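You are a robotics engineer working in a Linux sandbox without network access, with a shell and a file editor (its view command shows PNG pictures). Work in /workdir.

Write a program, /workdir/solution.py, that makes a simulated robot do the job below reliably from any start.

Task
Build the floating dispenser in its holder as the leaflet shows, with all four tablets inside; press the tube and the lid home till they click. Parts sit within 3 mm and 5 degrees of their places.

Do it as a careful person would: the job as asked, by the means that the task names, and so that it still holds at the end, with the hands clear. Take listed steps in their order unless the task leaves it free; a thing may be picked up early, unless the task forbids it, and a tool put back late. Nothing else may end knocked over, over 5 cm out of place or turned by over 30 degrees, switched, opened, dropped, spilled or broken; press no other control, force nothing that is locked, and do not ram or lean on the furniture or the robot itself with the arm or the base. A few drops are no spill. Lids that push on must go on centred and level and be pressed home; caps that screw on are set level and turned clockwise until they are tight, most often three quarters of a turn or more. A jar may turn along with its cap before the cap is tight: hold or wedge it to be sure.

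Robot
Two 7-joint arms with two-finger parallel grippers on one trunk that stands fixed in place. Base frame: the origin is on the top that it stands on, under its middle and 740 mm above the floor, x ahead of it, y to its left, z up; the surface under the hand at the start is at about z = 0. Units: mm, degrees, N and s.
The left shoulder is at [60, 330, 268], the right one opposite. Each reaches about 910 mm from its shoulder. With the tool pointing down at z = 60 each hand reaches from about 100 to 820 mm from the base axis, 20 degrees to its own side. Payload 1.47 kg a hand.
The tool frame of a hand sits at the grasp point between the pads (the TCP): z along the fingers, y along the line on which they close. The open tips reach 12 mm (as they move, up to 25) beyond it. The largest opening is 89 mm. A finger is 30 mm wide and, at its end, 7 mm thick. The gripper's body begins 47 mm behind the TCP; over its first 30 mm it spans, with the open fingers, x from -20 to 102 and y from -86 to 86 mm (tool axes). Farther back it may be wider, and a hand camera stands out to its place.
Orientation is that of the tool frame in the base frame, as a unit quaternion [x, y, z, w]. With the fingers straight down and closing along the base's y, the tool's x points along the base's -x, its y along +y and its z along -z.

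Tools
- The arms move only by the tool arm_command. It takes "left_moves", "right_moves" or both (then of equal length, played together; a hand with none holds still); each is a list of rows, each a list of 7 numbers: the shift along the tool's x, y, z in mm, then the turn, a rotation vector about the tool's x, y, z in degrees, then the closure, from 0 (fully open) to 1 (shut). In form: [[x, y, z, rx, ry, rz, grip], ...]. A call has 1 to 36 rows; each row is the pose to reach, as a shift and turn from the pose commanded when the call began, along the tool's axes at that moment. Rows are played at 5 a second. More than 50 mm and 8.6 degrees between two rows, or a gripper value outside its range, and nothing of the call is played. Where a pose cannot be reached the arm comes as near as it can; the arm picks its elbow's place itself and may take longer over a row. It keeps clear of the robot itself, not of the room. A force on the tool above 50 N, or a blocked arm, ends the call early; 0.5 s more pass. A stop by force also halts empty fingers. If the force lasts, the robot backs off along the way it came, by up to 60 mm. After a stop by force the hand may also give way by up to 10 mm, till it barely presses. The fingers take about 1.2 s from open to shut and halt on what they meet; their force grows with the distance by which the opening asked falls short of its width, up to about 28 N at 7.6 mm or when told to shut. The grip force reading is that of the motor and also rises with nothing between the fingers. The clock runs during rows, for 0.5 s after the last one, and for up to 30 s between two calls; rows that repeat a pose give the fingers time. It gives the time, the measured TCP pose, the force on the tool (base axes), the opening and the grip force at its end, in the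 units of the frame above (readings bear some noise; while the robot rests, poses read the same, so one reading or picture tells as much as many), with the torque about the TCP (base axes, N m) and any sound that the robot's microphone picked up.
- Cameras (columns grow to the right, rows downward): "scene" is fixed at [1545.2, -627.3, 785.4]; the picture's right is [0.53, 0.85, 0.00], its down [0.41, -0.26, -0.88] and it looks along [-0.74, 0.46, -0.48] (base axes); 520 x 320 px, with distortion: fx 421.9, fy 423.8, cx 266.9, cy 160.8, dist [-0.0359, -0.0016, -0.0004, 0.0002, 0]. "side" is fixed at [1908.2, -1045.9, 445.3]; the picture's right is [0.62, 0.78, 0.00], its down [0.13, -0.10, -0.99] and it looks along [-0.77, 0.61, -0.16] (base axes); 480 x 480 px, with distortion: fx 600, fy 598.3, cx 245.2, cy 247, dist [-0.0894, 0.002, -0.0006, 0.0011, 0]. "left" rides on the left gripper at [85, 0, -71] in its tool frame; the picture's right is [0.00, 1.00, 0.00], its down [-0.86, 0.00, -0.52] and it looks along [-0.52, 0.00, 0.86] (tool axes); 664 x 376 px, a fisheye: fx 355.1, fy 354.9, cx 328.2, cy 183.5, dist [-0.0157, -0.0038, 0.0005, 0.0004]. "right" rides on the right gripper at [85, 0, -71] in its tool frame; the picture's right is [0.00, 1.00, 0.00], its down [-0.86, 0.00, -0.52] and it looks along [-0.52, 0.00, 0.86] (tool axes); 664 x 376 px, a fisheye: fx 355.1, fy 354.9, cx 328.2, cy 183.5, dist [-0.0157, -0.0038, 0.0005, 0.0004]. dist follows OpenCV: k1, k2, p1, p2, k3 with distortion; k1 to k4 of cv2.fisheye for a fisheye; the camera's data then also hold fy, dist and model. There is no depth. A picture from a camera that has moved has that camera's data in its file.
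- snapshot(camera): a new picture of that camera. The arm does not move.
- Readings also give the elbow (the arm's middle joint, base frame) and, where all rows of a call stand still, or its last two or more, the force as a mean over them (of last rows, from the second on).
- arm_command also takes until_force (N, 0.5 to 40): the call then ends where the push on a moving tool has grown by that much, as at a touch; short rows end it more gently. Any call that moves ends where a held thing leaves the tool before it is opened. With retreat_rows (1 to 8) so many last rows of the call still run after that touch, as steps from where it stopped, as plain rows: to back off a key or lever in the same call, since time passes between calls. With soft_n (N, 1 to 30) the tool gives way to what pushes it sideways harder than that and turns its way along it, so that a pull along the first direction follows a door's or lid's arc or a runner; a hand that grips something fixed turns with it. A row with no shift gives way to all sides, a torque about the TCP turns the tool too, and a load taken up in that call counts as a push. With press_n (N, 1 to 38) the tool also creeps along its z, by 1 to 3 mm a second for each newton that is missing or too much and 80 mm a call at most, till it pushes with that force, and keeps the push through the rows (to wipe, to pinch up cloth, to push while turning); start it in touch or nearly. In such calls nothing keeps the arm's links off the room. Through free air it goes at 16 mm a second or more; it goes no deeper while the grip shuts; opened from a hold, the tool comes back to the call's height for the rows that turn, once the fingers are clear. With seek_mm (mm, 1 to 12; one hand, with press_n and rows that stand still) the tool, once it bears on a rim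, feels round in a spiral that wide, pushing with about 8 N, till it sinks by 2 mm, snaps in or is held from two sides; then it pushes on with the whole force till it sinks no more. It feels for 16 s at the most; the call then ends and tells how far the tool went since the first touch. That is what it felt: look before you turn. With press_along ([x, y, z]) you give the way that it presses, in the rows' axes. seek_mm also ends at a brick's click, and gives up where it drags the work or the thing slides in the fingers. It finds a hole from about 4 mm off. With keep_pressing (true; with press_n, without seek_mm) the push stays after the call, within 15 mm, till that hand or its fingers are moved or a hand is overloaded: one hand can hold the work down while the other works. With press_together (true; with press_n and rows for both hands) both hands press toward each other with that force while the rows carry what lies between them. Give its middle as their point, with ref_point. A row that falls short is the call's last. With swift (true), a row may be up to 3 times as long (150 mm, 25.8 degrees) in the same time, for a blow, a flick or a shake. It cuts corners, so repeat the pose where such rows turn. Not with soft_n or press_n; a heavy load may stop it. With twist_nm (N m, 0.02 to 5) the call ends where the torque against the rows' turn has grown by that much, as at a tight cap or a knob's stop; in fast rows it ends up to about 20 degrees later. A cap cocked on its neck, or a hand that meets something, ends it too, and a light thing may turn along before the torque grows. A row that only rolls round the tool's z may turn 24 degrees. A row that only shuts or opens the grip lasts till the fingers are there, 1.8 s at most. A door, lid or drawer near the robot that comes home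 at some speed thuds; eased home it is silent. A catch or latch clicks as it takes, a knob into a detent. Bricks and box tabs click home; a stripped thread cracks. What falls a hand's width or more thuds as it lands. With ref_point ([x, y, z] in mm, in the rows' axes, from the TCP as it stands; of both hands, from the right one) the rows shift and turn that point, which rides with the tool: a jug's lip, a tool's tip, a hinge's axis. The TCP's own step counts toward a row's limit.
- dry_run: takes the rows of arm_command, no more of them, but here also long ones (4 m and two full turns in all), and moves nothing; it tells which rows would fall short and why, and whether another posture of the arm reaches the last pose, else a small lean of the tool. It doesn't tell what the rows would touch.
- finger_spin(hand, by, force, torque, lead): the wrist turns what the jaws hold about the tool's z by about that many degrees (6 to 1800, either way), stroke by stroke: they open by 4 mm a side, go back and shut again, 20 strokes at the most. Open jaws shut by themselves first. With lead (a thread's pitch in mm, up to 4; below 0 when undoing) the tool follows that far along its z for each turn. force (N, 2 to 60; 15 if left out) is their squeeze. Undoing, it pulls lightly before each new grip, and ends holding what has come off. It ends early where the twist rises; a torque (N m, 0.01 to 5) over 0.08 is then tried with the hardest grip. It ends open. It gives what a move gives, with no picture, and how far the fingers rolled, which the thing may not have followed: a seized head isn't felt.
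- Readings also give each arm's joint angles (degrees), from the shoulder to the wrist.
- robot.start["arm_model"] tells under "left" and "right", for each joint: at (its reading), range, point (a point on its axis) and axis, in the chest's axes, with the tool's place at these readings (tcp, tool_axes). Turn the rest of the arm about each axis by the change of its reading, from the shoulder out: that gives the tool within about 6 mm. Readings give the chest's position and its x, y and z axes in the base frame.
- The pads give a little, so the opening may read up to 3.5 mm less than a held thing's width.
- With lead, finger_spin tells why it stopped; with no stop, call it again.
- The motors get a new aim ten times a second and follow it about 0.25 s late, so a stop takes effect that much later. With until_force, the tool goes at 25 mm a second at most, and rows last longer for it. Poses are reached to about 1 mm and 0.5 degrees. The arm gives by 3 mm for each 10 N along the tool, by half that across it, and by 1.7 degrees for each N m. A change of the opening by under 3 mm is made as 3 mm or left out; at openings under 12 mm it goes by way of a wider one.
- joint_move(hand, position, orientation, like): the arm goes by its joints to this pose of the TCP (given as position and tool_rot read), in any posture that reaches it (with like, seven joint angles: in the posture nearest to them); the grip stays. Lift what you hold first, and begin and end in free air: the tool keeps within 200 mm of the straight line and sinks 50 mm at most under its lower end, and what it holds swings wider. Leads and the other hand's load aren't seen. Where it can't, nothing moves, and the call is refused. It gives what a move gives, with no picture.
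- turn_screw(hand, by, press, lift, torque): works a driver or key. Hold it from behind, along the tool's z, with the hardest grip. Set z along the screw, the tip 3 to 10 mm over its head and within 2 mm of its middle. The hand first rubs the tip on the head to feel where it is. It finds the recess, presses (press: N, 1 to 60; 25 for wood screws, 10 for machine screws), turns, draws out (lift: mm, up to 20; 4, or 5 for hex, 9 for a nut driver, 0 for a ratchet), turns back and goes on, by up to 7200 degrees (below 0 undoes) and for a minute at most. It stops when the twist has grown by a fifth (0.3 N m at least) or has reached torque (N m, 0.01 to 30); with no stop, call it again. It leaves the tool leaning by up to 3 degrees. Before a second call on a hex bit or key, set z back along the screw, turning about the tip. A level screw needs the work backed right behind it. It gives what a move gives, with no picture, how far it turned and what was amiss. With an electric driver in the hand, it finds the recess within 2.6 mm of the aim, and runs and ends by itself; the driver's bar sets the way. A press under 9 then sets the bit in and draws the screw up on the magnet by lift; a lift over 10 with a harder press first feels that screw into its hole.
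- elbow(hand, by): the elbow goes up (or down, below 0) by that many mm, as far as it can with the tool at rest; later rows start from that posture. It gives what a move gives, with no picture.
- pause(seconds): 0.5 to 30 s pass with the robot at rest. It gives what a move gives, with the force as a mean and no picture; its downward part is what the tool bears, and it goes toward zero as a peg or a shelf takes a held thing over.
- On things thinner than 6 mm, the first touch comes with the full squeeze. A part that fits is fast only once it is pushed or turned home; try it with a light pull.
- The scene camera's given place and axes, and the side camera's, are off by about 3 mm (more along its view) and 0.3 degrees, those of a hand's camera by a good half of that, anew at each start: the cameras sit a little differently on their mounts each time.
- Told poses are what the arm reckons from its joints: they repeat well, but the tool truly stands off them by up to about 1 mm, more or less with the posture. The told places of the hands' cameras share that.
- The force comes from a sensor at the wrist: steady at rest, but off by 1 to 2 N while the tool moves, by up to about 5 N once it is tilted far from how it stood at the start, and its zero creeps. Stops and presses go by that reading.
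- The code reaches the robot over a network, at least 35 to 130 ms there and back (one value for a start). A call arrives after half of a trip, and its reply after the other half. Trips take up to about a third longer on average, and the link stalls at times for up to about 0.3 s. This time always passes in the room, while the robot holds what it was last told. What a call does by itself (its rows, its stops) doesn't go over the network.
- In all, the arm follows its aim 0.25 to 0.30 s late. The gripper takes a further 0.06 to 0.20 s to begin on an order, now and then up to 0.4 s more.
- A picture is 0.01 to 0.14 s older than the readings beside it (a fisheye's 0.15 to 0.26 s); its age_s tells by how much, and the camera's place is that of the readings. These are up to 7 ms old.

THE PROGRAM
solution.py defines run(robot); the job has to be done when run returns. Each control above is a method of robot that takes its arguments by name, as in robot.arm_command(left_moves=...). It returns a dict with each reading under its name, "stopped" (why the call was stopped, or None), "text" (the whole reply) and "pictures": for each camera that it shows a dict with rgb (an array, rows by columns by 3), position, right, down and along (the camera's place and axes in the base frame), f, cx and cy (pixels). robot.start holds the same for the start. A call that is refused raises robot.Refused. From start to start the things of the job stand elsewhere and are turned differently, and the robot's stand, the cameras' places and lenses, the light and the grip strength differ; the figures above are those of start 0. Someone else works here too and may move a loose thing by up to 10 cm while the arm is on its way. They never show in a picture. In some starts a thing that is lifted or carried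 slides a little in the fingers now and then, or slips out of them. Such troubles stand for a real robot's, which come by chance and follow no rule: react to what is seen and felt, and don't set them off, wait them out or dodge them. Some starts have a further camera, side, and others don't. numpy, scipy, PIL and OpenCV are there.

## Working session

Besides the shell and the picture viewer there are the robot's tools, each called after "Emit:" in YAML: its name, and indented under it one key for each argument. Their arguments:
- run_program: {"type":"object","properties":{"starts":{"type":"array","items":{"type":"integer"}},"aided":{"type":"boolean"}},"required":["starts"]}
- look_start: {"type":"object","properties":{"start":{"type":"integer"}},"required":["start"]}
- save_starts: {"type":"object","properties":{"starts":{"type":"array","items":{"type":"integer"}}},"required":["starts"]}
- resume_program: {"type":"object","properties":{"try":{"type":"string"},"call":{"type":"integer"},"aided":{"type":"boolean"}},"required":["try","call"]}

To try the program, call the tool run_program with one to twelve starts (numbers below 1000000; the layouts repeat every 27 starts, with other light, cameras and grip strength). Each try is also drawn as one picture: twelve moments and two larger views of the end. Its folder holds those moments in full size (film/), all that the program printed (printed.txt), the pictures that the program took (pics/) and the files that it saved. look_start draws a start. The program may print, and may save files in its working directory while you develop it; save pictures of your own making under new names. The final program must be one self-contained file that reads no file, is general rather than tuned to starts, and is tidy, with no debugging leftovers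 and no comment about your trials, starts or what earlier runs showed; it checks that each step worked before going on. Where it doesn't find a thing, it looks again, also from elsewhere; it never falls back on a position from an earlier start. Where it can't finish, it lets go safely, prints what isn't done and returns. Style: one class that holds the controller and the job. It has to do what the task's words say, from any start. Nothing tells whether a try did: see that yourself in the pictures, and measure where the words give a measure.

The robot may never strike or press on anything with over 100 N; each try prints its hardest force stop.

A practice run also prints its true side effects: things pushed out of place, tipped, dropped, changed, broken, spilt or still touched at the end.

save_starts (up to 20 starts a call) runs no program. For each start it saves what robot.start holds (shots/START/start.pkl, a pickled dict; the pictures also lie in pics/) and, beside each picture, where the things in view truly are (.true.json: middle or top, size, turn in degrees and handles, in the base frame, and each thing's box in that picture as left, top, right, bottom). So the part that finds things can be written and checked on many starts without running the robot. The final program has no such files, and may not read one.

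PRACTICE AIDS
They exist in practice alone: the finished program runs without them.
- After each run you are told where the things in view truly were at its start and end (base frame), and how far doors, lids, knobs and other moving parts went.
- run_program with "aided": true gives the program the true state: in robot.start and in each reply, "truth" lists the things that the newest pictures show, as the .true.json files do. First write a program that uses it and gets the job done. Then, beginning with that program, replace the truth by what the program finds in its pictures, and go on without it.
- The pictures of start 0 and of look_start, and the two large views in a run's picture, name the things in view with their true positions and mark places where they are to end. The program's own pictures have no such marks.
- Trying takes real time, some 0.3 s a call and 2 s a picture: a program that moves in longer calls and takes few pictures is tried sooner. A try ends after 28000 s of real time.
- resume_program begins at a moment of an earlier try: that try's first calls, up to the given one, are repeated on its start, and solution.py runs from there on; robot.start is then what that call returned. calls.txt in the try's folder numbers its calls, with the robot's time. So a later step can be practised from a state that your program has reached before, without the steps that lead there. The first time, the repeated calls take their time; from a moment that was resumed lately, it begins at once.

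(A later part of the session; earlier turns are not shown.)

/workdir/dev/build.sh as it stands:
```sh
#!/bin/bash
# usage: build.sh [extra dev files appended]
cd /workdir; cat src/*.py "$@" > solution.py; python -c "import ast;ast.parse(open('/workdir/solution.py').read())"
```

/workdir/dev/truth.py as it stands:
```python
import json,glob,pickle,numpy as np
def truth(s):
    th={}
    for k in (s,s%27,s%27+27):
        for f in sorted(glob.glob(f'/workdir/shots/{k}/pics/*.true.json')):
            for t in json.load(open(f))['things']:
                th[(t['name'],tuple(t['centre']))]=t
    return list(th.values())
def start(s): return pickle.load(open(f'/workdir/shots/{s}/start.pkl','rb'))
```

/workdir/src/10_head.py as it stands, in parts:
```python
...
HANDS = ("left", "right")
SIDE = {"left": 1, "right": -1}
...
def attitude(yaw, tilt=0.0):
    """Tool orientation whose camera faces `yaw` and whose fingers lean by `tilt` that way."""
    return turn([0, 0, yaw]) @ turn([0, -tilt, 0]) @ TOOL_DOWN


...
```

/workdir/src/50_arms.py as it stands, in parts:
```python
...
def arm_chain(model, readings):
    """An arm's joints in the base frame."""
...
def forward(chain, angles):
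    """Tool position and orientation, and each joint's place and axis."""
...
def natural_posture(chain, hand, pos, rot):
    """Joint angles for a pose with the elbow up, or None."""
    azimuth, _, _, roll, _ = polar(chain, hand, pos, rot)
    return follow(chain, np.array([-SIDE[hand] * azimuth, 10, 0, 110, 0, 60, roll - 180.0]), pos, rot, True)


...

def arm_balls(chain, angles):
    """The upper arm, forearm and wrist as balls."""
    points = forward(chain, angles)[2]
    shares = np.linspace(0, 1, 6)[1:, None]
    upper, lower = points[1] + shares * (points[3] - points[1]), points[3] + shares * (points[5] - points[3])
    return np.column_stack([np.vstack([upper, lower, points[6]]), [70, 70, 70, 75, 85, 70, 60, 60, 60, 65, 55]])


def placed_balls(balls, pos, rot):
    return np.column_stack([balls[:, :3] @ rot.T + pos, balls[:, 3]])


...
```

Emit:
run_program:
  starts: [0,1,2,3,4,5,6,7,8,9,10,11]

```text
start 0: the program ran to its end; ended at 6 s after 9 calls; force stops 0; side effects: none; picture: runs/012_start0/film.png
truly, at the start (base frame, mm): flow sleeve middle [680.0, -201.0, 29.0], turned -107.0 degrees; ballast weight middle [333.0, -98.0, 7.0], turned -118.0 degrees; biofilm tablet middle [618.0, 93.0, 8.0], turned 31.0 degrees; biofilm tablet middle [737.0, -1.0, 8.0], turned -122.0 degrees; biofilm tablet middle [437.0, -14.0, 8.0], turned 80.0 degrees; biofilm tablet middle [673.0, 22.0, 8.0], turned -109.0 degrees; float middle [327.0, 191.0, 19.0], turned 103.0 degrees; tablet tube middle [497.0, -150.0, 27.0], turned -79.0 degrees; dispenser lid middle [686.0, -118.0, 9.0], turned -25.0 degrees; leaflet middle [797.0, 259.0, 133.0], turned -3.0 degrees
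truly, at the end (base frame, mm): flow sleeve middle [680.0, -201.0, 29.0], turned -107.0 degrees; ballast weight middle [333.0, -98.0, 7.0], turned -118.0 degrees; biofilm tablet middle [618.0, 93.0, 8.0], turned 31.0 degrees; biofilm tablet middle [737.0, -1.0, 8.0], turned -122.0 degrees; biofilm tablet middle [437.0, -14.0, 8.0], turned 80.0 degrees; biofilm tablet middle [673.0, 22.0, 8.0], turned -109.0 degrees; float middle [327.0, 191.0, 19.0], turned 103.0 degrees; tablet tube middle [497.0, -150.0, 27.0], turned -79.0 degrees; dispenser lid middle [686.0, -118.0, 9.0], turned -25.0 degrees
left 1.6 [-0.1  0.2 -0.2] [39.6, -18.1, -11.3, 104.9, -3.5, 92.8, -151.4] [  25.  -18.   -0.  105.    0.   93. -155.] None
right 1.6 [-0.2  0.7  0.3] [57.7, -19.9, -25.0, 104.6, -8.3, 93.5, -146.5] [  25.  -18.    0.  105.    0.   93. -155.] None
elbow 2.8 [39.6, -18.1, -11.3, 105.0, -3.5, 92.8, -151.4] [399.7, 170.2, 409.3] []
elbow 3.7 [57.7, -19.9, -25.0, 104.7, -8.3, 93.5, -146.5] [399.8, -169.3, 410.3] []
left 5.3 [24.3 -8.5  6.6] [40.1, -22.9, -12.1, 112.8, 7.9, 111.3, -148.7] [  23.  -23.   -0.  115.   13.  116. -155.] stopped in row 5 (left hand): the arm was blocked (forearm on something outside); the commanded pose is now the measured one
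right 5.3 [23.8  5.7  5.3] [56.9, -25.3, -24.8, 113.2, 4.5, 110.7, -142.9] [  23.  -23.   -0.  115.   13.  116. -155.] stopped in row 5 (left hand): the arm was blocked (forearm on something outside); the commanded pose is now the measured one

start 1: the program ran to its end; ended at 6 s after 9 calls; force stops 0; side effects: none; picture: runs/012_start1/film.png
truly, at the start (base frame, mm): flow sleeve middle [218.0, 137.0, 29.0], turned 70.0 degrees; ballast weight middle [161.0, -51.0, 7.0], turned -75.0 degrees; biofilm tablet middle [395.0, 154.0, 8.0], turned 99.0 degrees; biofilm tablet middle [257.0, -175.0, 8.0], turned 176.0 degrees; biofilm tablet middle [200.0, -272.0, 8.0], turned -127.0 degrees; biofilm tablet middle [400.0, 57.0, 8.0], turned -58.0 degrees; float middle [521.0, 242.0, 19.0], turned 170.0 degrees; tablet tube middle [435.0, -187.0, 27.0], turned -89.0 degrees; dispenser lid middle [230.0, 19.0, 9.0], turned -20.0 degrees; leaflet middle [654.0, -173.0, 133.0], turned -91.0 degrees
truly, at the end (base frame, mm): flow sleeve middle [218.0, 137.0, 29.0], turned 70.0 degrees; ballast weight middle [161.0, -51.0, 7.0], turned -75.0 degrees; biofilm tablet middle [395.0, 154.0, 8.0], turned 99.0 degrees; biofilm tablet middle [257.0, -175.0, 8.0], turned 176.0 degrees; biofilm tablet middle [200.0, -272.0, 8.0], turned -127.0 degrees; biofilm tablet middle [400.0, 57.0, 8.0], turned -58.0 degrees; float middle [521.0, 242.0, 19.0], turned 170.0 degrees; tablet tube middle [435.0, -187.0, 27.0], turned -89.0 degrees; dispenser lid middle [230.0, 19.0, 9.0], turned -20.0 degrees
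left 1.6 [ 0.  -0.4  0.1] [40.1, -18.1, -11.6, 104.8, -3.6, 92.9, -151.2] [  25.  -18.    0.  105.   -0.   93. -155.] None
right 1.6 [ 0.2 -0.5  0.1] [83.9, -27.1, -42.1, 104.3, -18.0, 96.0, -136.9] [  25.  -18.   -0.  105.    0.   93. -155.] None
elbow 2.7 [40.0, -18.0, -11.6, 104.8, -3.6, 92.9, -151.2] [400.1, 169.9, 409.9] []
elbow 4.1 [51.1, -19.2, -20.1, 104.9, -6.6, 93.0, -148.3] [400.0, -170.2, 410.0] []
left 5.7 [0.  0.6 0.1] [40.2, -23.8, -13.6, 115.5, 10.1, 114.9, -149.0] [  23.  -23.   -0.  115.   13.  116. -155.] None
right 5.7 [-0.4  0.2  0.4] [50.8, -25.2, -21.2, 115.6, 8.3, 114.2, -144.7] [  23.  -23.   -0.  115.   13.  116. -155.] None

start 2: the program ran to its end; ended at 6 s after 9 calls; force stops 0; side effects: none; picture: runs/012_start2/film.png
truly, at the start (base frame, mm): flow sleeve middle [281.0, 92.0, 29.0], turned 24.0 degrees; ballast weight middle [387.0, 57.0, 7.0], turned -48.0 degrees; biofilm tablet middle [195.0, 202.0, 8.0], turned 41.0 degrees; biofilm tablet middle [226.0, -207.0, 8.0], turned -84.0 degrees; biofilm tablet middle [187.0, -103.0, 8.0], turned -178.0 degrees; biofilm tablet middle [454.0, 52.0, 8.0], turned -21.0 degrees; float middle [456.0, 321.0, 19.0], turned -153.0 degrees; tablet tube middle [367.0, -111.0, 27.0], turned 53.0 degrees; dispenser lid middle [124.0, -17.0, 9.0], turned -87.0 degrees; leaflet middle [622.0, -65.0, 133.0], turned -94.0 degrees
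truly, at the end (base frame, mm): flow sleeve middle [281.0, 92.0, 29.0], turned 24.0 degrees; ballast weight middle [387.0, 57.0, 7.0], turned -48.0 degrees; biofilm tablet middle [195.0, 202.0, 8.0], turned 41.0 degrees; biofilm tablet middle [226.0, -207.0, 8.0], turned -84.0 degrees; biofilm tablet middle [187.0, -103.0, 8.0], turned -178.0 degrees; biofilm tablet middle [454.0, 52.0, 8.0], turned -21.0 degrees; float middle [456.0, 321.0, 19.0], turned -153.0 degrees; tablet tube middle [367.0, -111.0, 27.0], turned 53.0 degrees; dispenser lid middle [124.0, -17.0, 9.0], turned -87.0 degrees
left 2.0 [-0.3 -0.6  0.4] [42.8, -18.2, -13.8, 104.7, -4.2, 93.0, -150.4] [  25.  -18.    0.  105.    0.   93. -155.] None
right 2.0 [0.1 0.  0.5] [31.7, -17.7, -5.1, 104.8, -1.6, 92.8, -153.3] [  25.  -18.   -0.  105.    0.   93. -155.] None
elbow 3.1 [42.8, -18.2, -13.8, 104.8, -4.3, 93.0, -150.4] [399.7, 169.5, 410.4] []
elbow 4.0 [31.7, -17.6, -5.1, 104.8, -1.6, 92.8, -153.2] [400.1, -169.7, 410.3] []
left 5.6 [ 0.4  0.9 -0.1] [42.8, -24.0, -15.5, 115.5, 9.5, 114.8, -148.0] [  23.  -23.   -0.  115.   13.  116. -155.] None
right 5.6 [-0.4 -0.1 -0.5] [32.5, -23.4, -7.5, 115.6, 11.2, 115.2, -151.5] [  23.  -23.   -0.  115.   13.  116. -155.] None

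start 3: the program ran to its end; ended at 6 s after 9 calls; force stops 0; side effects: none; picture: runs/012_start3/film.png
truly, at the start (base frame, mm): flow sleeve middle [472.0, 223.0, 29.0], turned 35.0 degrees; ballast weight middle [285.0, 162.0, 7.0], turned 87.0 degrees; biofilm tablet middle [364.0, -236.0, 8.0], turned 130.0 degrees; biofilm tablet middle [415.0, -86.0, 8.0], turned 86.0 degrees; biofilm tablet middle [220.0, 83.0, 8.0], turned 19.0 degrees; biofilm tablet middle [482.0, 57.0, 8.0], turned 33.0 degrees; float middle [324.0, 354.0, 19.0], turned -8.0 degrees; tablet tube middle [123.0, 121.0, 27.0], turned -93.0 degrees; dispenser lid middle [125.0, -90.0, 9.0], turned -142.0 degrees; leaflet middle [645.0, -134.0, 133.0], turned -90.0 degrees
truly, at the end (base frame, mm): flow sleeve middle [472.0, 223.0, 29.0], turned 35.0 degrees; ballast weight middle [285.0, 162.0, 7.0], turned 87.0 degrees; biofilm tablet middle [364.0, -236.0, 8.0], turned 130.0 degrees; biofilm tablet middle [415.0, -86.0, 8.0], turned 86.0 degrees; biofilm tablet middle [220.0, 83.0, 8.0], turned 19.0 degrees; biofilm tablet middle [482.0, 57.0, 8.0], turned 33.0 degrees; float middle [324.0, 354.0, 19.0], turned -8.0 degrees; tablet tube middle [123.0, 121.0, 27.0], turned -93.0 degrees; dispenser lid middle [125.0, -90.0, 9.0], turned -142.0 degrees
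left 2.1 [0.  0.1 0.2] [80.8, -25.7, -40.5, 104.3, -16.4, 95.6, -138.4] [  25.  -18.   -0.  105.   -0.   93. -155.] None
right 2.1 [-0.5  0.   0. ] [34.9, -18.0, -7.6, 105.1, -2.3, 92.7, -152.4] [  25.  -18.   -0.  105.   -0.   93. -155.] None
elbow 3.4 [75.8, -24.1, -37.4, 104.5, -14.4, 94.9, -140.4] [399.9, 170.2, 410.1] []
elbow 4.4 [34.9, -18.0, -7.6, 105.0, -2.3, 92.7, -152.3] [399.5, -169.7, 409.9] []
left 6.0 [ 0.2 -0.5  0.7] [73.4, -31.3, -36.6, 115.9, 3.4, 112.9, -134.5] [  23.  -23.   -0.  115.   13.  116. -155.] None
right 6.0 [ 0.2 -0.6  0. ] [35.4, -23.5, -9.8, 115.5, 10.7, 115.1, -150.4] [  23.  -23.   -0.  115.   13.  116. -155.] None

start 4: the program crashed; ended at 0 s after 1 calls; force stops 0; side effects: none; picture: runs/012_start4/film.png
truly, at the start (base frame, mm): flow sleeve middle [168.0, 232.0, 29.0], turned 113.0 degrees; ballast weight middle [214.0, 306.0, 7.0], turned 165.0 degrees; biofilm tablet middle [422.0, 45.0, 8.0], turned 175.0 degrees; biofilm tablet middle [358.0, -103.0, 8.0], turned -154.0 degrees; biofilm tablet middle [166.0, 76.0, 8.0], turned -173.0 degrees; biofilm tablet middle [182.0, -82.0, 8.0], turned 146.0 degrees; float middle [499.0, 364.0, 19.0], turned 169.0 degrees; tablet tube middle [327.0, 270.0, 27.0], turned 166.0 degrees; dispenser lid middle [303.0, 164.0, 9.0], turned 63.0 degrees; leaflet middle [636.0, 25.0, 133.0], turned -94.0 degrees
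truly, at the end (base frame, mm): flow sleeve middle [168.0, 232.0, 29.0], turned 113.0 degrees; ballast weight middle [214.0, 306.0, 7.0], turned 165.0 degrees; biofilm tablet middle [422.0, 45.0, 8.0], turned 175.0 degrees; biofilm tablet middle [358.0, -103.0, 8.0], turned -154.0 degrees; biofilm tablet middle [166.0, 76.0, 8.0], turned -173.0 degrees; biofilm tablet middle [182.0, -82.0, 8.0], turned 146.0 degrees; float middle [499.0, 364.0, 19.0], turned 169.0 degrees; tablet tube middle [327.0, 270.0, 27.0], turned 166.0 degrees; dispenser lid middle [303.0, 164.0, 9.0], turned 63.0 degrees; leaflet middle [636.0, 25.0, 133.0], turned -94.0 degrees
Traceback (most recent call last):
  File "solution.py", line 510, in run
    go({h:[340,(np.array([400,SIDE[h]*170,410.]),attitude(0))] for h in HANDS})
    ~~^^^^^^^^^^^^^^^^^^^^^^^^^^^^^^^^^^^^^^^^^^^^^^^^^^^^^^^^^^^^^^^^^^^^^^^^^
  File "solution.py", line 508, in go
    st=robot.arm_command(**{k:v+[v[-1]]*(n-len(v)) for k,v in rows.items()})
Refused: the rows must be a list of 1 to 36 entries

start 5: the program ran to its end; ended at 7 s after 9 calls; force stops 0; side effects: none; picture: runs/012_start5/film.png
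truly, at the start (base frame, mm): flow sleeve middle [600.0, -149.0, 29.0], turned 51.0 degrees; ballast weight middle [446.0, 150.0, 7.0], turned -81.0 degrees; biofilm tablet middle [366.0, 99.0, 8.0], turned -66.0 degrees; biofilm tablet middle [277.0, -45.0, 8.0], turned -143.0 degrees; biofilm tablet middle [425.0, -24.0, 8.0], turned -21.0 degrees; biofilm tablet middle [452.0, 65.0, 8.0], turned -99.0 degrees; float middle [664.0, 155.0, 19.0], turned 148.0 degrees; tablet tube middle [780.0, -164.0, 27.0], turned 11.0 degrees; dispenser lid middle [447.0, -164.0, 9.0], turned -77.0 degrees; leaflet middle [415.0, -384.0, 133.0], turned -174.0 degrees
truly, at the end (base frame, mm): flow sleeve middle [600.0, -149.0, 29.0], turned 51.0 degrees; ballast weight middle [446.0, 150.0, 7.0], turned -81.0 degrees; biofilm tablet middle [366.0, 99.0, 8.0], turned -66.0 degrees; biofilm tablet middle [277.0, -45.0, 8.0], turned -143.0 degrees; biofilm tablet middle [425.0, -24.0, 8.0], turned -21.0 degrees; biofilm tablet middle [452.0, 65.0, 8.0], turned -99.0 degrees; float middle [664.0, 155.0, 19.0], turned 148.0 degrees; tablet tube middle [780.0, -164.0, 27.0], turned 11.0 degrees; dispenser lid middle [447.0, -164.0, 9.0], turned -77.0 degrees; leaflet middle [415.0, -384.0, 133.0], turned -174.0 degrees
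left 2.0 [-0.5  0.3 -0.2] [60.3, -20.5, -26.9, 104.8, -9.1, 93.6, -145.7] [  25.  -18.    0.  105.    0.   93. -155.] None
right 2.0 [-0.3  0.5  0.1] [65.1, -21.4, -30.3, 104.7, -10.7, 93.9, -144.2] [  25.  -18.    0.  105.   -0.   93. -155.] None
elbow 3.3 [60.3, -20.5, -26.9, 104.8, -9.1, 93.6, -145.7] [399.5, 170.3, 409.8] []
elbow 4.6 [43.9, -18.3, -14.6, 104.9, -4.6, 92.9, -150.2] [399.9, -169.7, 409.7] []
left 6.3 [-0.1 -0.5  0.2] [60.9, -27.4, -28.4, 115.9, 6.4, 113.4, -140.7] [  23.  -23.   -0.  115.   13.  116. -155.] None
right 6.3 [ 0.1 -0.3  0.9] [43.9, -24.3, -16.3, 115.5, 9.5, 114.6, -147.4] [  23.  -23.   -0.  115.   13.  116. -155.] None

start 6: the program ran to its end; ended at 6 s after 9 calls; force stops 0; side effects: none; picture: runs/012_start6/film.png
truly, at the start (base frame, mm): flow sleeve middle [227.0, 17.0, 29.0], turned -103.0 degrees; ballast weight middle [240.0, -61.0, 7.0], turned -126.0 degrees; biofilm tablet middle [416.0, 26.0, 8.0], turned 72.0 degrees; biofilm tablet middle [111.0, -422.0, 8.0], turned 119.0 degrees; biofilm tablet middle [451.0, -89.0, 8.0], turned -77.0 degrees; biofilm tablet middle [389.0, -304.0, 8.0], turned 124.0 degrees; float middle [370.0, 225.0, 19.0], turned -4.0 degrees; tablet tube middle [192.0, 171.0, 27.0], turned -142.0 degrees; dispenser lid middle [190.0, -171.0, 9.0], turned -125.0 degrees; leaflet middle [662.0, -338.0, 133.0], turned -78.0 degrees
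truly, at the end (base frame, mm): flow sleeve middle [227.0, 17.0, 29.0], turned -103.0 degrees; ballast weight middle [240.0, -61.0, 7.0], turned -126.0 degrees; biofilm tablet middle [416.0, 26.0, 8.0], turned 72.0 degrees; biofilm tablet middle [111.0, -422.0, 8.0], turned 119.0 degrees; biofilm tablet middle [451.0, -89.0, 8.0], turned -77.0 degrees; biofilm tablet middle [389.0, -304.0, 8.0], turned 124.0 degrees; float middle [370.0, 225.0, 19.0], turned -4.0 degrees; tablet tube middle [192.0, 171.0, 27.0], turned -142.0 degrees; dispenser lid middle [190.0, -171.0, 9.0], turned -125.0 degrees
left 1.8 [ 0.2 -0.3  0.5] [60.7, -20.5, -27.3, 104.6, -9.2, 93.6, -145.5] [  25.  -18.    0.  105.    0.   93. -155.] None
right 1.8 [-0.3  0.2  0. ] [83.1, -26.7, -41.7, 104.3, -17.5, 95.9, -137.4] [  25.  -18.   -0.  105.   -0.   93. -155.] None
elbow 2.9 [60.7, -20.5, -27.3, 104.6, -9.2, 93.6, -145.5] [400.1, 169.7, 410.4] []
elbow 4.3 [41.0, -18.2, -12.4, 105.0, -3.9, 92.8, -151.0] [399.9, -170.1, 409.4] []
left 5.9 [-0.3  0.4 -0.6] [61.3, -27.5, -28.8, 115.9, 6.2, 113.5, -140.8] [  23.  -23.   -0.  115.   13.  116. -155.] None
right 5.9 [0.5 0.4 0.6] [41.3, -23.9, -14.3, 115.4, 10.0, 114.7, -148.6] [  23.  -23.   -0.  115.   13.  116. -155.] None

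start 7: the program ran to its end; ended at 6 s after 9 calls; force stops 0; side effects: none; picture: runs/012_start7/film.png
truly, at the start (base frame, mm): flow sleeve middle [478.0, 115.0, 29.0], turned 83.0 degrees; ballast weight middle [286.0, -80.0, 7.0], turned -10.0 degrees; biofilm tablet middle [738.0, -78.0, 8.0], turned 157.0 degrees; biofilm tablet middle [364.0, -22.0, 8.0], turned 163.0 degrees; biofilm tablet middle [400.0, -200.0, 8.0], turned 113.0 degrees; biofilm tablet middle [673.0, 33.0, 8.0], turned 80.0 degrees; float middle [268.0, 158.0, 19.0], turned 56.0 degrees; tablet tube middle [595.0, -194.0, 27.0], turned 150.0 degrees; dispenser lid middle [623.0, 113.0, 9.0], turned 33.0 degrees; leaflet middle [592.0, 342.0, 133.0], turned 1.0 degrees
truly, at the end (base frame, mm): flow sleeve middle [478.0, 115.0, 29.0], turned 83.0 degrees; ballast weight middle [286.0, -80.0, 7.0], turned -10.0 degrees; biofilm tablet middle [738.0, -78.0, 8.0], turned 157.0 degrees; biofilm tablet middle [364.0, -22.0, 8.0], turned 163.0 degrees; biofilm tablet middle [400.0, -200.0, 8.0], turned 113.0 degrees; biofilm tablet middle [673.0, 33.0, 8.0], turned 80.0 degrees; float middle [268.0, 158.0, 19.0], turned 56.0 degrees; tablet tube middle [595.0, -194.0, 27.0], turned 150.0 degrees; dispenser lid middle [623.0, 113.0, 9.0], turned 33.0 degrees
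left 1.4 [0.1 0.1 0. ] [23.9, -17.6, 1.1, 104.8, 0.1, 92.8, -154.9] [  25.  -18.    0.  105.   -0.   93. -155.] None
right 1.4 [ 0.2 -0.8  0.7] [63.5, -21.0, -29.2, 104.6, -10.1, 93.9, -144.8] [  25.  -18.    0.  105.    0.   93. -155.] None
elbow 2.5 [23.9, -17.6, 1.1, 104.9, 0.1, 92.8, -154.9] [399.9, 170.1, 410.0] []
elbow 3.8 [37.4, -18.0, -9.6, 105.0, -3.0, 92.8, -151.9] [399.5, -170.4, 409.7] []
left 5.4 [-0.1 -0.3  0.4] [25.2, -22.9, -2.1, 115.2, 12.5, 116.0, -154.1] [  23.  -23.   -0.  115.   13.  116. -155.] None
right 5.4 [0.3 1.2 0.5] [37.9, -23.7, -11.8, 115.5, 10.7, 114.8, -149.6] [  23.  -23.   -0.  115.   13.  116. -155.] None

start 8: the program crashed; ended at 0 s after 1 calls; force stops 0; side effects: none; picture: runs/012_start8/film.png
truly, at the start (base frame, mm): flow sleeve middle [278.0, 209.0, 29.0], turned -65.0 degrees; ballast weight middle [206.0, 128.0, 7.0], turned 165.0 degrees; biofilm tablet middle [196.0, 208.0, 8.0], turned 28.0 degrees; biofilm tablet middle [467.0, -17.0, 8.0], turned -26.0 degrees; biofilm tablet middle [443.0, 50.0, 8.0], turned -128.0 degrees; biofilm tablet middle [381.0, -183.0, 8.0], turned 157.0 degrees; float middle [231.0, 375.0, 19.0], turned 173.0 degrees; tablet tube middle [170.0, -56.0, 27.0], turned -146.0 degrees; dispenser lid middle [369.0, 203.0, 9.0], turned 17.0 degrees; leaflet middle [639.0, 16.0, 133.0], turned -87.0 degrees
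truly, at the end (base frame, mm): flow sleeve middle [278.0, 209.0, 29.0], turned -65.0 degrees; ballast weight middle [206.0, 128.0, 7.0], turned 165.0 degrees; biofilm tablet middle [196.0, 208.0, 8.0], turned 28.0 degrees; biofilm tablet middle [467.0, -17.0, 8.0], turned -26.0 degrees; biofilm tablet middle [443.0, 50.0, 8.0], turned -128.0 degrees; biofilm tablet middle [381.0, -183.0, 8.0], turned 157.0 degrees; float middle [231.0, 375.0, 19.0], turned 173.0 degrees; tablet tube middle [170.0, -56.0, 27.0], turned -146.0 degrees; dispenser lid middle [369.0, 203.0, 9.0], turned 17.0 degrees; leaflet middle [639.0, 16.0, 133.0], turned -87.0 degrees
Traceback (most recent call last):
  File "solution.py", line 510, in run
    go({h:[340,(np.array([400,SIDE[h]*170,410.]),attitude(0))] for h in HANDS})
    ~~^^^^^^^^^^^^^^^^^^^^^^^^^^^^^^^^^^^^^^^^^^^^^^^^^^^^^^^^^^^^^^^^^^^^^^^^^
  File "solution.py", line 508, in go
    st=robot.arm_command(**{k:v+[v[-1]]*(n-len(v)) for k,v in rows.items()})
Refused: the rows must be a list of 1 to 36 entries

start 9: the program ran to its end; ended at 5 s after 9 calls; force stops 0; side effects: none; picture: runs/012_start9/film.png
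truly, at the start (base frame, mm): flow sleeve middle [369.0, -199.0, 29.0], turned -37.0 degrees; ballast weight middle [340.0, -95.0, 7.0], turned -149.0 degrees; biofilm tablet middle [742.0, 109.0, 8.0], turned -9.0 degrees; biofilm tablet middle [630.0, -158.0, 8.0], turned 165.0 degrees; biofilm tablet middle [417.0, 99.0, 8.0], turned -155.0 degrees; biofilm tablet middle [810.0, -227.0, 8.0], turned -118.0 degrees; float middle [256.0, 159.0, 19.0], turned 156.0 degrees; tablet tube middle [619.0, 119.0, 27.0], turned 152.0 degrees; dispenser lid middle [780.0, 16.0, 9.0], turned 106.0 degrees; leaflet middle [591.0, 341.0, 133.0], turned 0.0 degrees
truly, at the end (base frame, mm): flow sleeve middle [369.0, -199.0, 29.0], turned -37.0 degrees; ballast weight middle [340.0, -95.0, 7.0], turned -149.0 degrees; biofilm tablet middle [742.0, 109.0, 8.0], turned -9.0 degrees; biofilm tablet middle [630.0, -158.0, 8.0], turned 165.0 degrees; biofilm tablet middle [417.0, 99.0, 8.0], turned -155.0 degrees; biofilm tablet middle [810.0, -227.0, 8.0], turned -118.0 degrees; float middle [256.0, 159.0, 19.0], turned 156.0 degrees; tablet tube middle [619.0, 119.0, 27.0], turned 152.0 degrees; dispenser lid middle [780.0, 16.0, 9.0], turned 106.0 degrees
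left 1.8 [0.1 0.2 0.1] [26.3, -17.6, -0.9, 104.9, -0.3, 92.7, -154.6] [  25.  -18.   -0.  105.    0.   93. -155.] None
right 1.8 [ 0.  -0.2  0.5] [52.5, -19.3, -21.2, 104.8, -6.9, 93.2, -147.9] [  25.  -18.    0.  105.   -0.   93. -155.] None
elbow 2.8 [26.3, -17.7, -0.9, 104.9, -0.2, 92.7, -154.7] [400.1, 170.3, 410.0] []
elbow 3.7 [52.5, -19.2, -21.2, 104.8, -6.8, 93.2, -147.9] [400.1, -170.1, 410.2] []
left 5.3 [ 0.2 -0.2  0.2] [27.4, -23.0, -3.7, 115.3, 12.1, 115.7, -153.2] [  23.  -23.   -0.  115.   13.  116. -155.] None
right 5.3 [-0.2  0.1 -0.1] [52.0, -25.4, -22.1, 115.7, 8.1, 114.1, -144.4] [  23.  -23.   -0.  115.   13.  116. -155.] None

start 10: the program crashed; ended at 0 s after 1 calls; force stops 0; side effects: none; picture: runs/012_start10/film.png
truly, at the start (base frame, mm): flow sleeve middle [147.0, -41.0, 29.0], turned -59.0 degrees; ballast weight middle [103.0, 84.0, 7.0], turned -117.0 degrees; biofilm tablet middle [217.0, -488.0, 8.0], turned -78.0 degrees; biofilm tablet middle [401.0, -103.0, 8.0], turned -48.0 degrees; biofilm tablet middle [390.0, -265.0, 8.0], turned -108.0 degrees; biofilm tablet middle [147.0, -153.0, 8.0], turned 71.0 degrees; float middle [277.0, 211.0, 19.0], turned -28.0 degrees; tablet tube middle [273.0, 23.0, 27.0], turned 25.0 degrees; dispenser lid middle [226.0, -325.0, 9.0], turned -50.0 degrees; leaflet middle [578.0, -346.0, 133.0], turned -88.0 degrees
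truly, at the end (base frame, mm): flow sleeve middle [147.0, -41.0, 29.0], turned -59.0 degrees; ballast weight middle [103.0, 84.0, 7.0], turned -117.0 degrees; biofilm tablet middle [217.0, -488.0, 8.0], turned -78.0 degrees; biofilm tablet middle [401.0, -103.0, 8.0], turned -48.0 degrees; biofilm tablet middle [390.0, -265.0, 8.0], turned -108.0 degrees; biofilm tablet middle [147.0, -153.0, 8.0], turned 71.0 degrees; float middle [277.0, 211.0, 19.0], turned -28.0 degrees; tablet tube middle [273.0, 23.0, 27.0], turned 25.0 degrees; dispenser lid middle [226.0, -325.0, 9.0], turned -50.0 degrees; leaflet middle [578.0, -346.0, 133.0], turned -88.0 degrees
Traceback (most recent call last):
  File "solution.py", line 510, in run
    go({h:[340,(np.array([400,SIDE[h]*170,410.]),attitude(0))] for h in HANDS})
    ~~^^^^^^^^^^^^^^^^^^^^^^^^^^^^^^^^^^^^^^^^^^^^^^^^^^^^^^^^^^^^^^^^^^^^^^^^^
  File "solution.py", line 508, in go
    st=robot.arm_command(**{k:v+[v[-1]]*(n-len(v)) for k,v in rows.items()})
Refused: the rows must be a list of 1 to 36 entries

start 11: the program ran to its end; ended at 6 s after 9 calls; force stops 0; side effects: none; picture: runs/012_start11/film.png
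truly, at the start (base frame, mm): flow sleeve middle [269.0, 147.0, 29.0], turned 4.0 degrees; ballast weight middle [243.0, -16.0, 7.0], turned 89.0 degrees; biofilm tablet middle [313.0, 2.0, 8.0], turned -101.0 degrees; biofilm tablet middle [254.0, -294.0, 8.0], turned -118.0 degrees; biofilm tablet middle [487.0, -242.0, 8.0], turned -64.0 degrees; biofilm tablet middle [415.0, -209.0, 8.0], turned -161.0 degrees; float middle [493.0, 188.0, 19.0], turned -3.0 degrees; tablet tube middle [453.0, -56.0, 27.0], turned -86.0 degrees; dispenser lid middle [172.0, -186.0, 9.0], turned -8.0 degrees; leaflet middle [635.0, -191.0, 133.0], turned -91.0 degrees
truly, at the end (base frame, mm): flow sleeve middle [269.0, 147.0, 29.0], turned 4.0 degrees; ballast weight middle [243.0, -16.0, 7.0], turned 89.0 degrees; biofilm tablet middle [313.0, 2.0, 8.0], turned -101.0 degrees; biofilm tablet middle [254.0, -294.0, 8.0], turned -118.0 degrees; biofilm tablet middle [487.0, -242.0, 8.0], turned -64.0 degrees; biofilm tablet middle [415.0, -209.0, 8.0], turned -161.0 degrees; float middle [493.0, 188.0, 19.0], turned -3.0 degrees; tablet tube middle [453.0, -56.0, 27.0], turned -86.0 degrees; dispenser lid middle [172.0, -186.0, 9.0], turned -8.0 degrees
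left 1.6 [-0.7  0.3  0.4] [39.5, -18.1, -11.2, 104.9, -3.4, 92.9, -151.3] [  25.  -18.    0.  105.   -0.   93. -155.] None
right 1.6 [0.  0.1 0.1] [82.6, -26.4, -41.4, 104.2, -17.3, 95.9, -137.6] [  25.  -18.   -0.  105.    0.   93. -155.] None
elbow 2.6 [39.5, -18.1, -11.3, 104.9, -3.4, 92.9, -151.3] [399.3, 170.2, 410.2] []
elbow 4.1 [41.3, -18.2, -12.7, 104.9, -4.0, 92.9, -150.9] [400.1, -170.2, 409.8] []
left 5.7 [ 0.6  0.3 -0.1] [39.8, -23.8, -13.1, 115.5, 9.9, 114.7, -149.0] [  23.  -23.   -0.  115.   13.  116. -155.] None
right 5.7 [-0.4  0.   0.7] [41.6, -24.1, -14.5, 115.5, 9.8, 114.7, -148.4] [  23.  -23.   -0.  115.   13.  116. -155.] None
```

```bash
cd /workdir; python - <<'E'
exec(open('/workdir/dev/lib.py').read()); exec(open('/workdir/dev/truth.py').read())
s=start(0); c=arm_chain(s['arm_model']['left'],s)
for q in ([39.6, -18.1, -11.3, 104.9, -3.5, 92.8, -151.4],[40.1, -22.9, -12.1, 112.8, 7.9, 111.3, -148.7]):
    _,_,P,A=forward(c,np.array(q)); print(P[3],A[3],P[5])
for i in range(27):
    s=start(i); L=[t for t in truth(i) if t['name']=='leaflet'][0]
    print(i,L['centre'][:2],L['yaw'],*[str(np.round(s[h+'_position']).astype(int))+str(np.round(s[h+'_joint angles']).astype(int)[[0,1,2,6]])+str(round(s[h+'_elbow'][1])) for h in HANDS])
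E
```

```text
[ 34.14 364.8  562.52] [ 0.48  0.87 -0.06] [333.14 206.52 656.92]
[ 16.07 381.45 557.9 ] [ 0.48  0.87 -0.08] [319.22 220.76 633.02]
0 [797.0, 259.0] -3.0 [426 181 264][  39  -16  -15 -154]361 [ 367 -136  354][  59  -24  -21 -139]-403
1 [654.0, -173.0] -91.0 [422 191 286][  39  -18  -15 -154]368 [ 433 -164  290][  86  -25  -52 -139]-426
2 [622.0, -65.0] -94.0 [369 279 355][  38  -34  -20 -158]420 [390 -35 322][  38   -7    4 -139]-318
3 [645.0, -134.0] -90.0 [357 294 357][  70  -50  -37 -140]525 [386 -70 297][  40  -12   -1 -141]-337
4 [636.0, 25.0] -94.0 [369 524 326][-51 -23  15 142]268 [390  34 309][  43    2    5 -132]-283
5 [415.0, -384.0] -174.0 [366 140 320][  61  -26  -24 -138]413 [ 440 -220  250][  63  -21  -42 -151]-406
6 [662.0, -338.0] -78.0 [363 147 325][  61  -27  -24 -138]419 [ 401 -231  270][  76  -39  -47 -138]-490
7 [592.0, 342.0] 1.0 [351 174 344][  24  -29    3 -153]367 [ 356 -163  339][  63  -30  -25 -138]-436
8 [639.0, 16.0] -87.0 [352 476 351][-38 -30   9 149]262 [389  44 304][  45    4    4 -131]-277
9 [591.0, 341.0] 0.0 [410 214 280][  24  -21   -5 -160]357 [ 444 -130  284][  54  -10  -24 -149]-344
10 [578.0, -346.0] -88.0 [455 -82 276][  45   19    2 -134]228 [ 367 -397  332][-50 -37  27 151]-208
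11 [635.0, -191.0] -91.0 [426 182 257][  38  -16  -15 -154]360 [ 411 -213  304][  79  -35  -47 -138]-472
12 [600.0, -334.0] -91.0 [439 148 288][  40  -12  -13 -152]345 [ 393 -244  299][  75  -41  -44 -138]-499
13 [549.0, -71.0] -87.0 [378 267 357][  59  -38  -32 -148]467 [385 -75 331][  40  -13   -2 -141]-341
14 [665.0, -91.0] -91.0 [463   4 325][  27    8   14 -140]278 [ 360 -372  334][-49 -40  28 152]-198
15 [656.0, -89.0] -87.0 [379  99 325][  44  -17   -6 -142]358 [ 543 -324  265][ 101  -30  -86 -156]-459
16 [493.0, -384.0] -174.0 [353 169 332][  62  -32  -25 -138]440 [ 376 -111  351][  49  -19  -12 -142]-371
17 [506.0, 366.0] 7.0 [365 142 312][  54  -25  -18 -141]404 [ 354 -168  335][  62  -31  -25 -138]-440
18 [593.0, -149.0] -90.0 [380  97 317][  49  -17  -11 -141]363 [ 396 -240  330][  76  -40  -43 -139]-492Traceback (most recent call last):
  File "<stdin>", line 6, in <module>
IndexError: list index out of range
```

```bash
cd /workdir; ls runs/012_start0/film runs/012_start0/pics; python - <<'E'
exec(open('dev/lib.py').read())
f=sorted(glob.glob('runs/012_start0/film/*'))
ims=[cv2.imread(f[-1]),cv2.imread(sorted(glob.glob('runs/012_start0/pics/*scene.png'))[-1]),cv2.imread('shots/0/pics/000_side.png')]
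print([i.shape for i in ims])
a=cv2.resize(ims[0],None,fx=900/ims[0].shape[1],fy=900/ims[0].shape[1]); b=cv2.resize(ims[2][:240,100:400],(a.shape[0]*300//240,a.shape[0]))
cv2.imwrite('dev/a.png',np.hstack([a,b]))
E
```

```text
runs/012_start0/film:
00_0s.png
01_0s.png
02_5s.png
03_5s.png
04_5s.png
05_5s.png
06_6s.png
07_6s.png
08_6s.png
09_6s.png
10_6s.png
11_6s.png

runs/012_start0/pics:
000_left.json
000_left.png
000_right.json
000_right.png
000_scene.json
000_scene.png
000_side.json
000_side.png
002_left.json
002_left.png
003_right.json
003_right.png
008_left.json
008_left.png
009_right.json
009_right.png
010_scene.json
010_scene.png
[(400, 640, 3), (320, 520, 3), (480, 480, 3)]
```

View /workdir/dev/a.png

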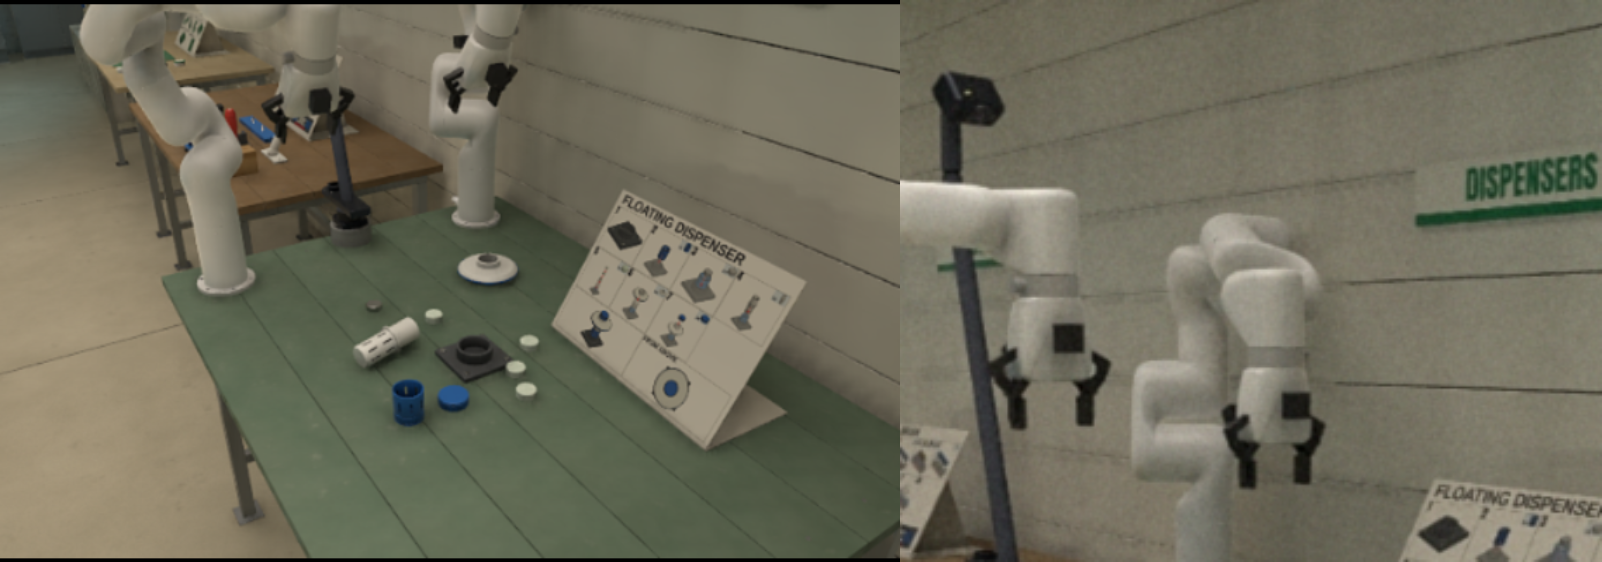

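```bash
cd /workdir
python - <<'E'
s=open('/workdir/src/50_arms.py').read()
old=s[s.index('def arm_balls'):s.index('def placed_balls')]
new='''def arm_balls(chain, angles):
    """The upper arm, the elbow's housings, the forearm and the wrist as balls."""
    _, _, points, axes = forward(chain, angles)
    shoulder, elbow, wrist = points[1], points[3], points[5]
    shares = np.linspace(0, 1, 6)[1:, None]
    centres = [shoulder + shares * (elbow - shoulder), elbow + shares * (wrist - elbow),
               elbow + 55 * axes[3], elbow - 45 * axes[3], wrist + 40 * axes[5], wrist - 40 * axes[5], points[6]]
    return np.column_stack([np.vstack(centres), [75] * 5 + [85, 80, 70, 60, 60] + [50] * 4 + [55]])


'''
open('/workdir/src/50_arms.py','w').write(s.replace(old,new))
E
cat > dev/x_survey.py <<'E'
def run(robot):
    import pickle
    st=robot.start; ch={h:arm_chain(st['arm_model'][h],st) for h in HANDS}; T=[]
    st=robot.arm_command(**{h+'_moves':[[0,0,-max(0,330-st[h+'_position'][2])*k/3,0,0,0,0] for k in(1,2,3)] for h in HANDS})
    order=sorted(HANDS,key=lambda h:SIDE[h]*st[h+'_position'][1])
    for p,R in(([400,170,410.],attitude(0)),([250,190,375.],attitude(0,-31))):
        for h in order:
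            q=np.array(p)*[1,SIDE[h],1]; like=natural_posture(ch[h],h,q,R); t=st['clock']
            st=robot.joint_move(hand=h,position=q.tolist(),orientation=Rotation.from_matrix(R).as_quat().tolist(),like=like.tolist())
            e=abs(like-st[h+'_joint angles']).max()
            if e>3 or st['stopped'] or st['clock']-t>3: print(h,round(st['clock']-t,1),e,st['stopped'])
        for h in HANDS: T+=robot.snapshot(camera=h).get('truth',[])
    T+=robot.snapshot(camera='scene').get('truth',[])
    pickle.dump(T,open('truth.pkl','wb'))
E
dev/build.sh dev/x_survey.py
```

```text
(no output)
```

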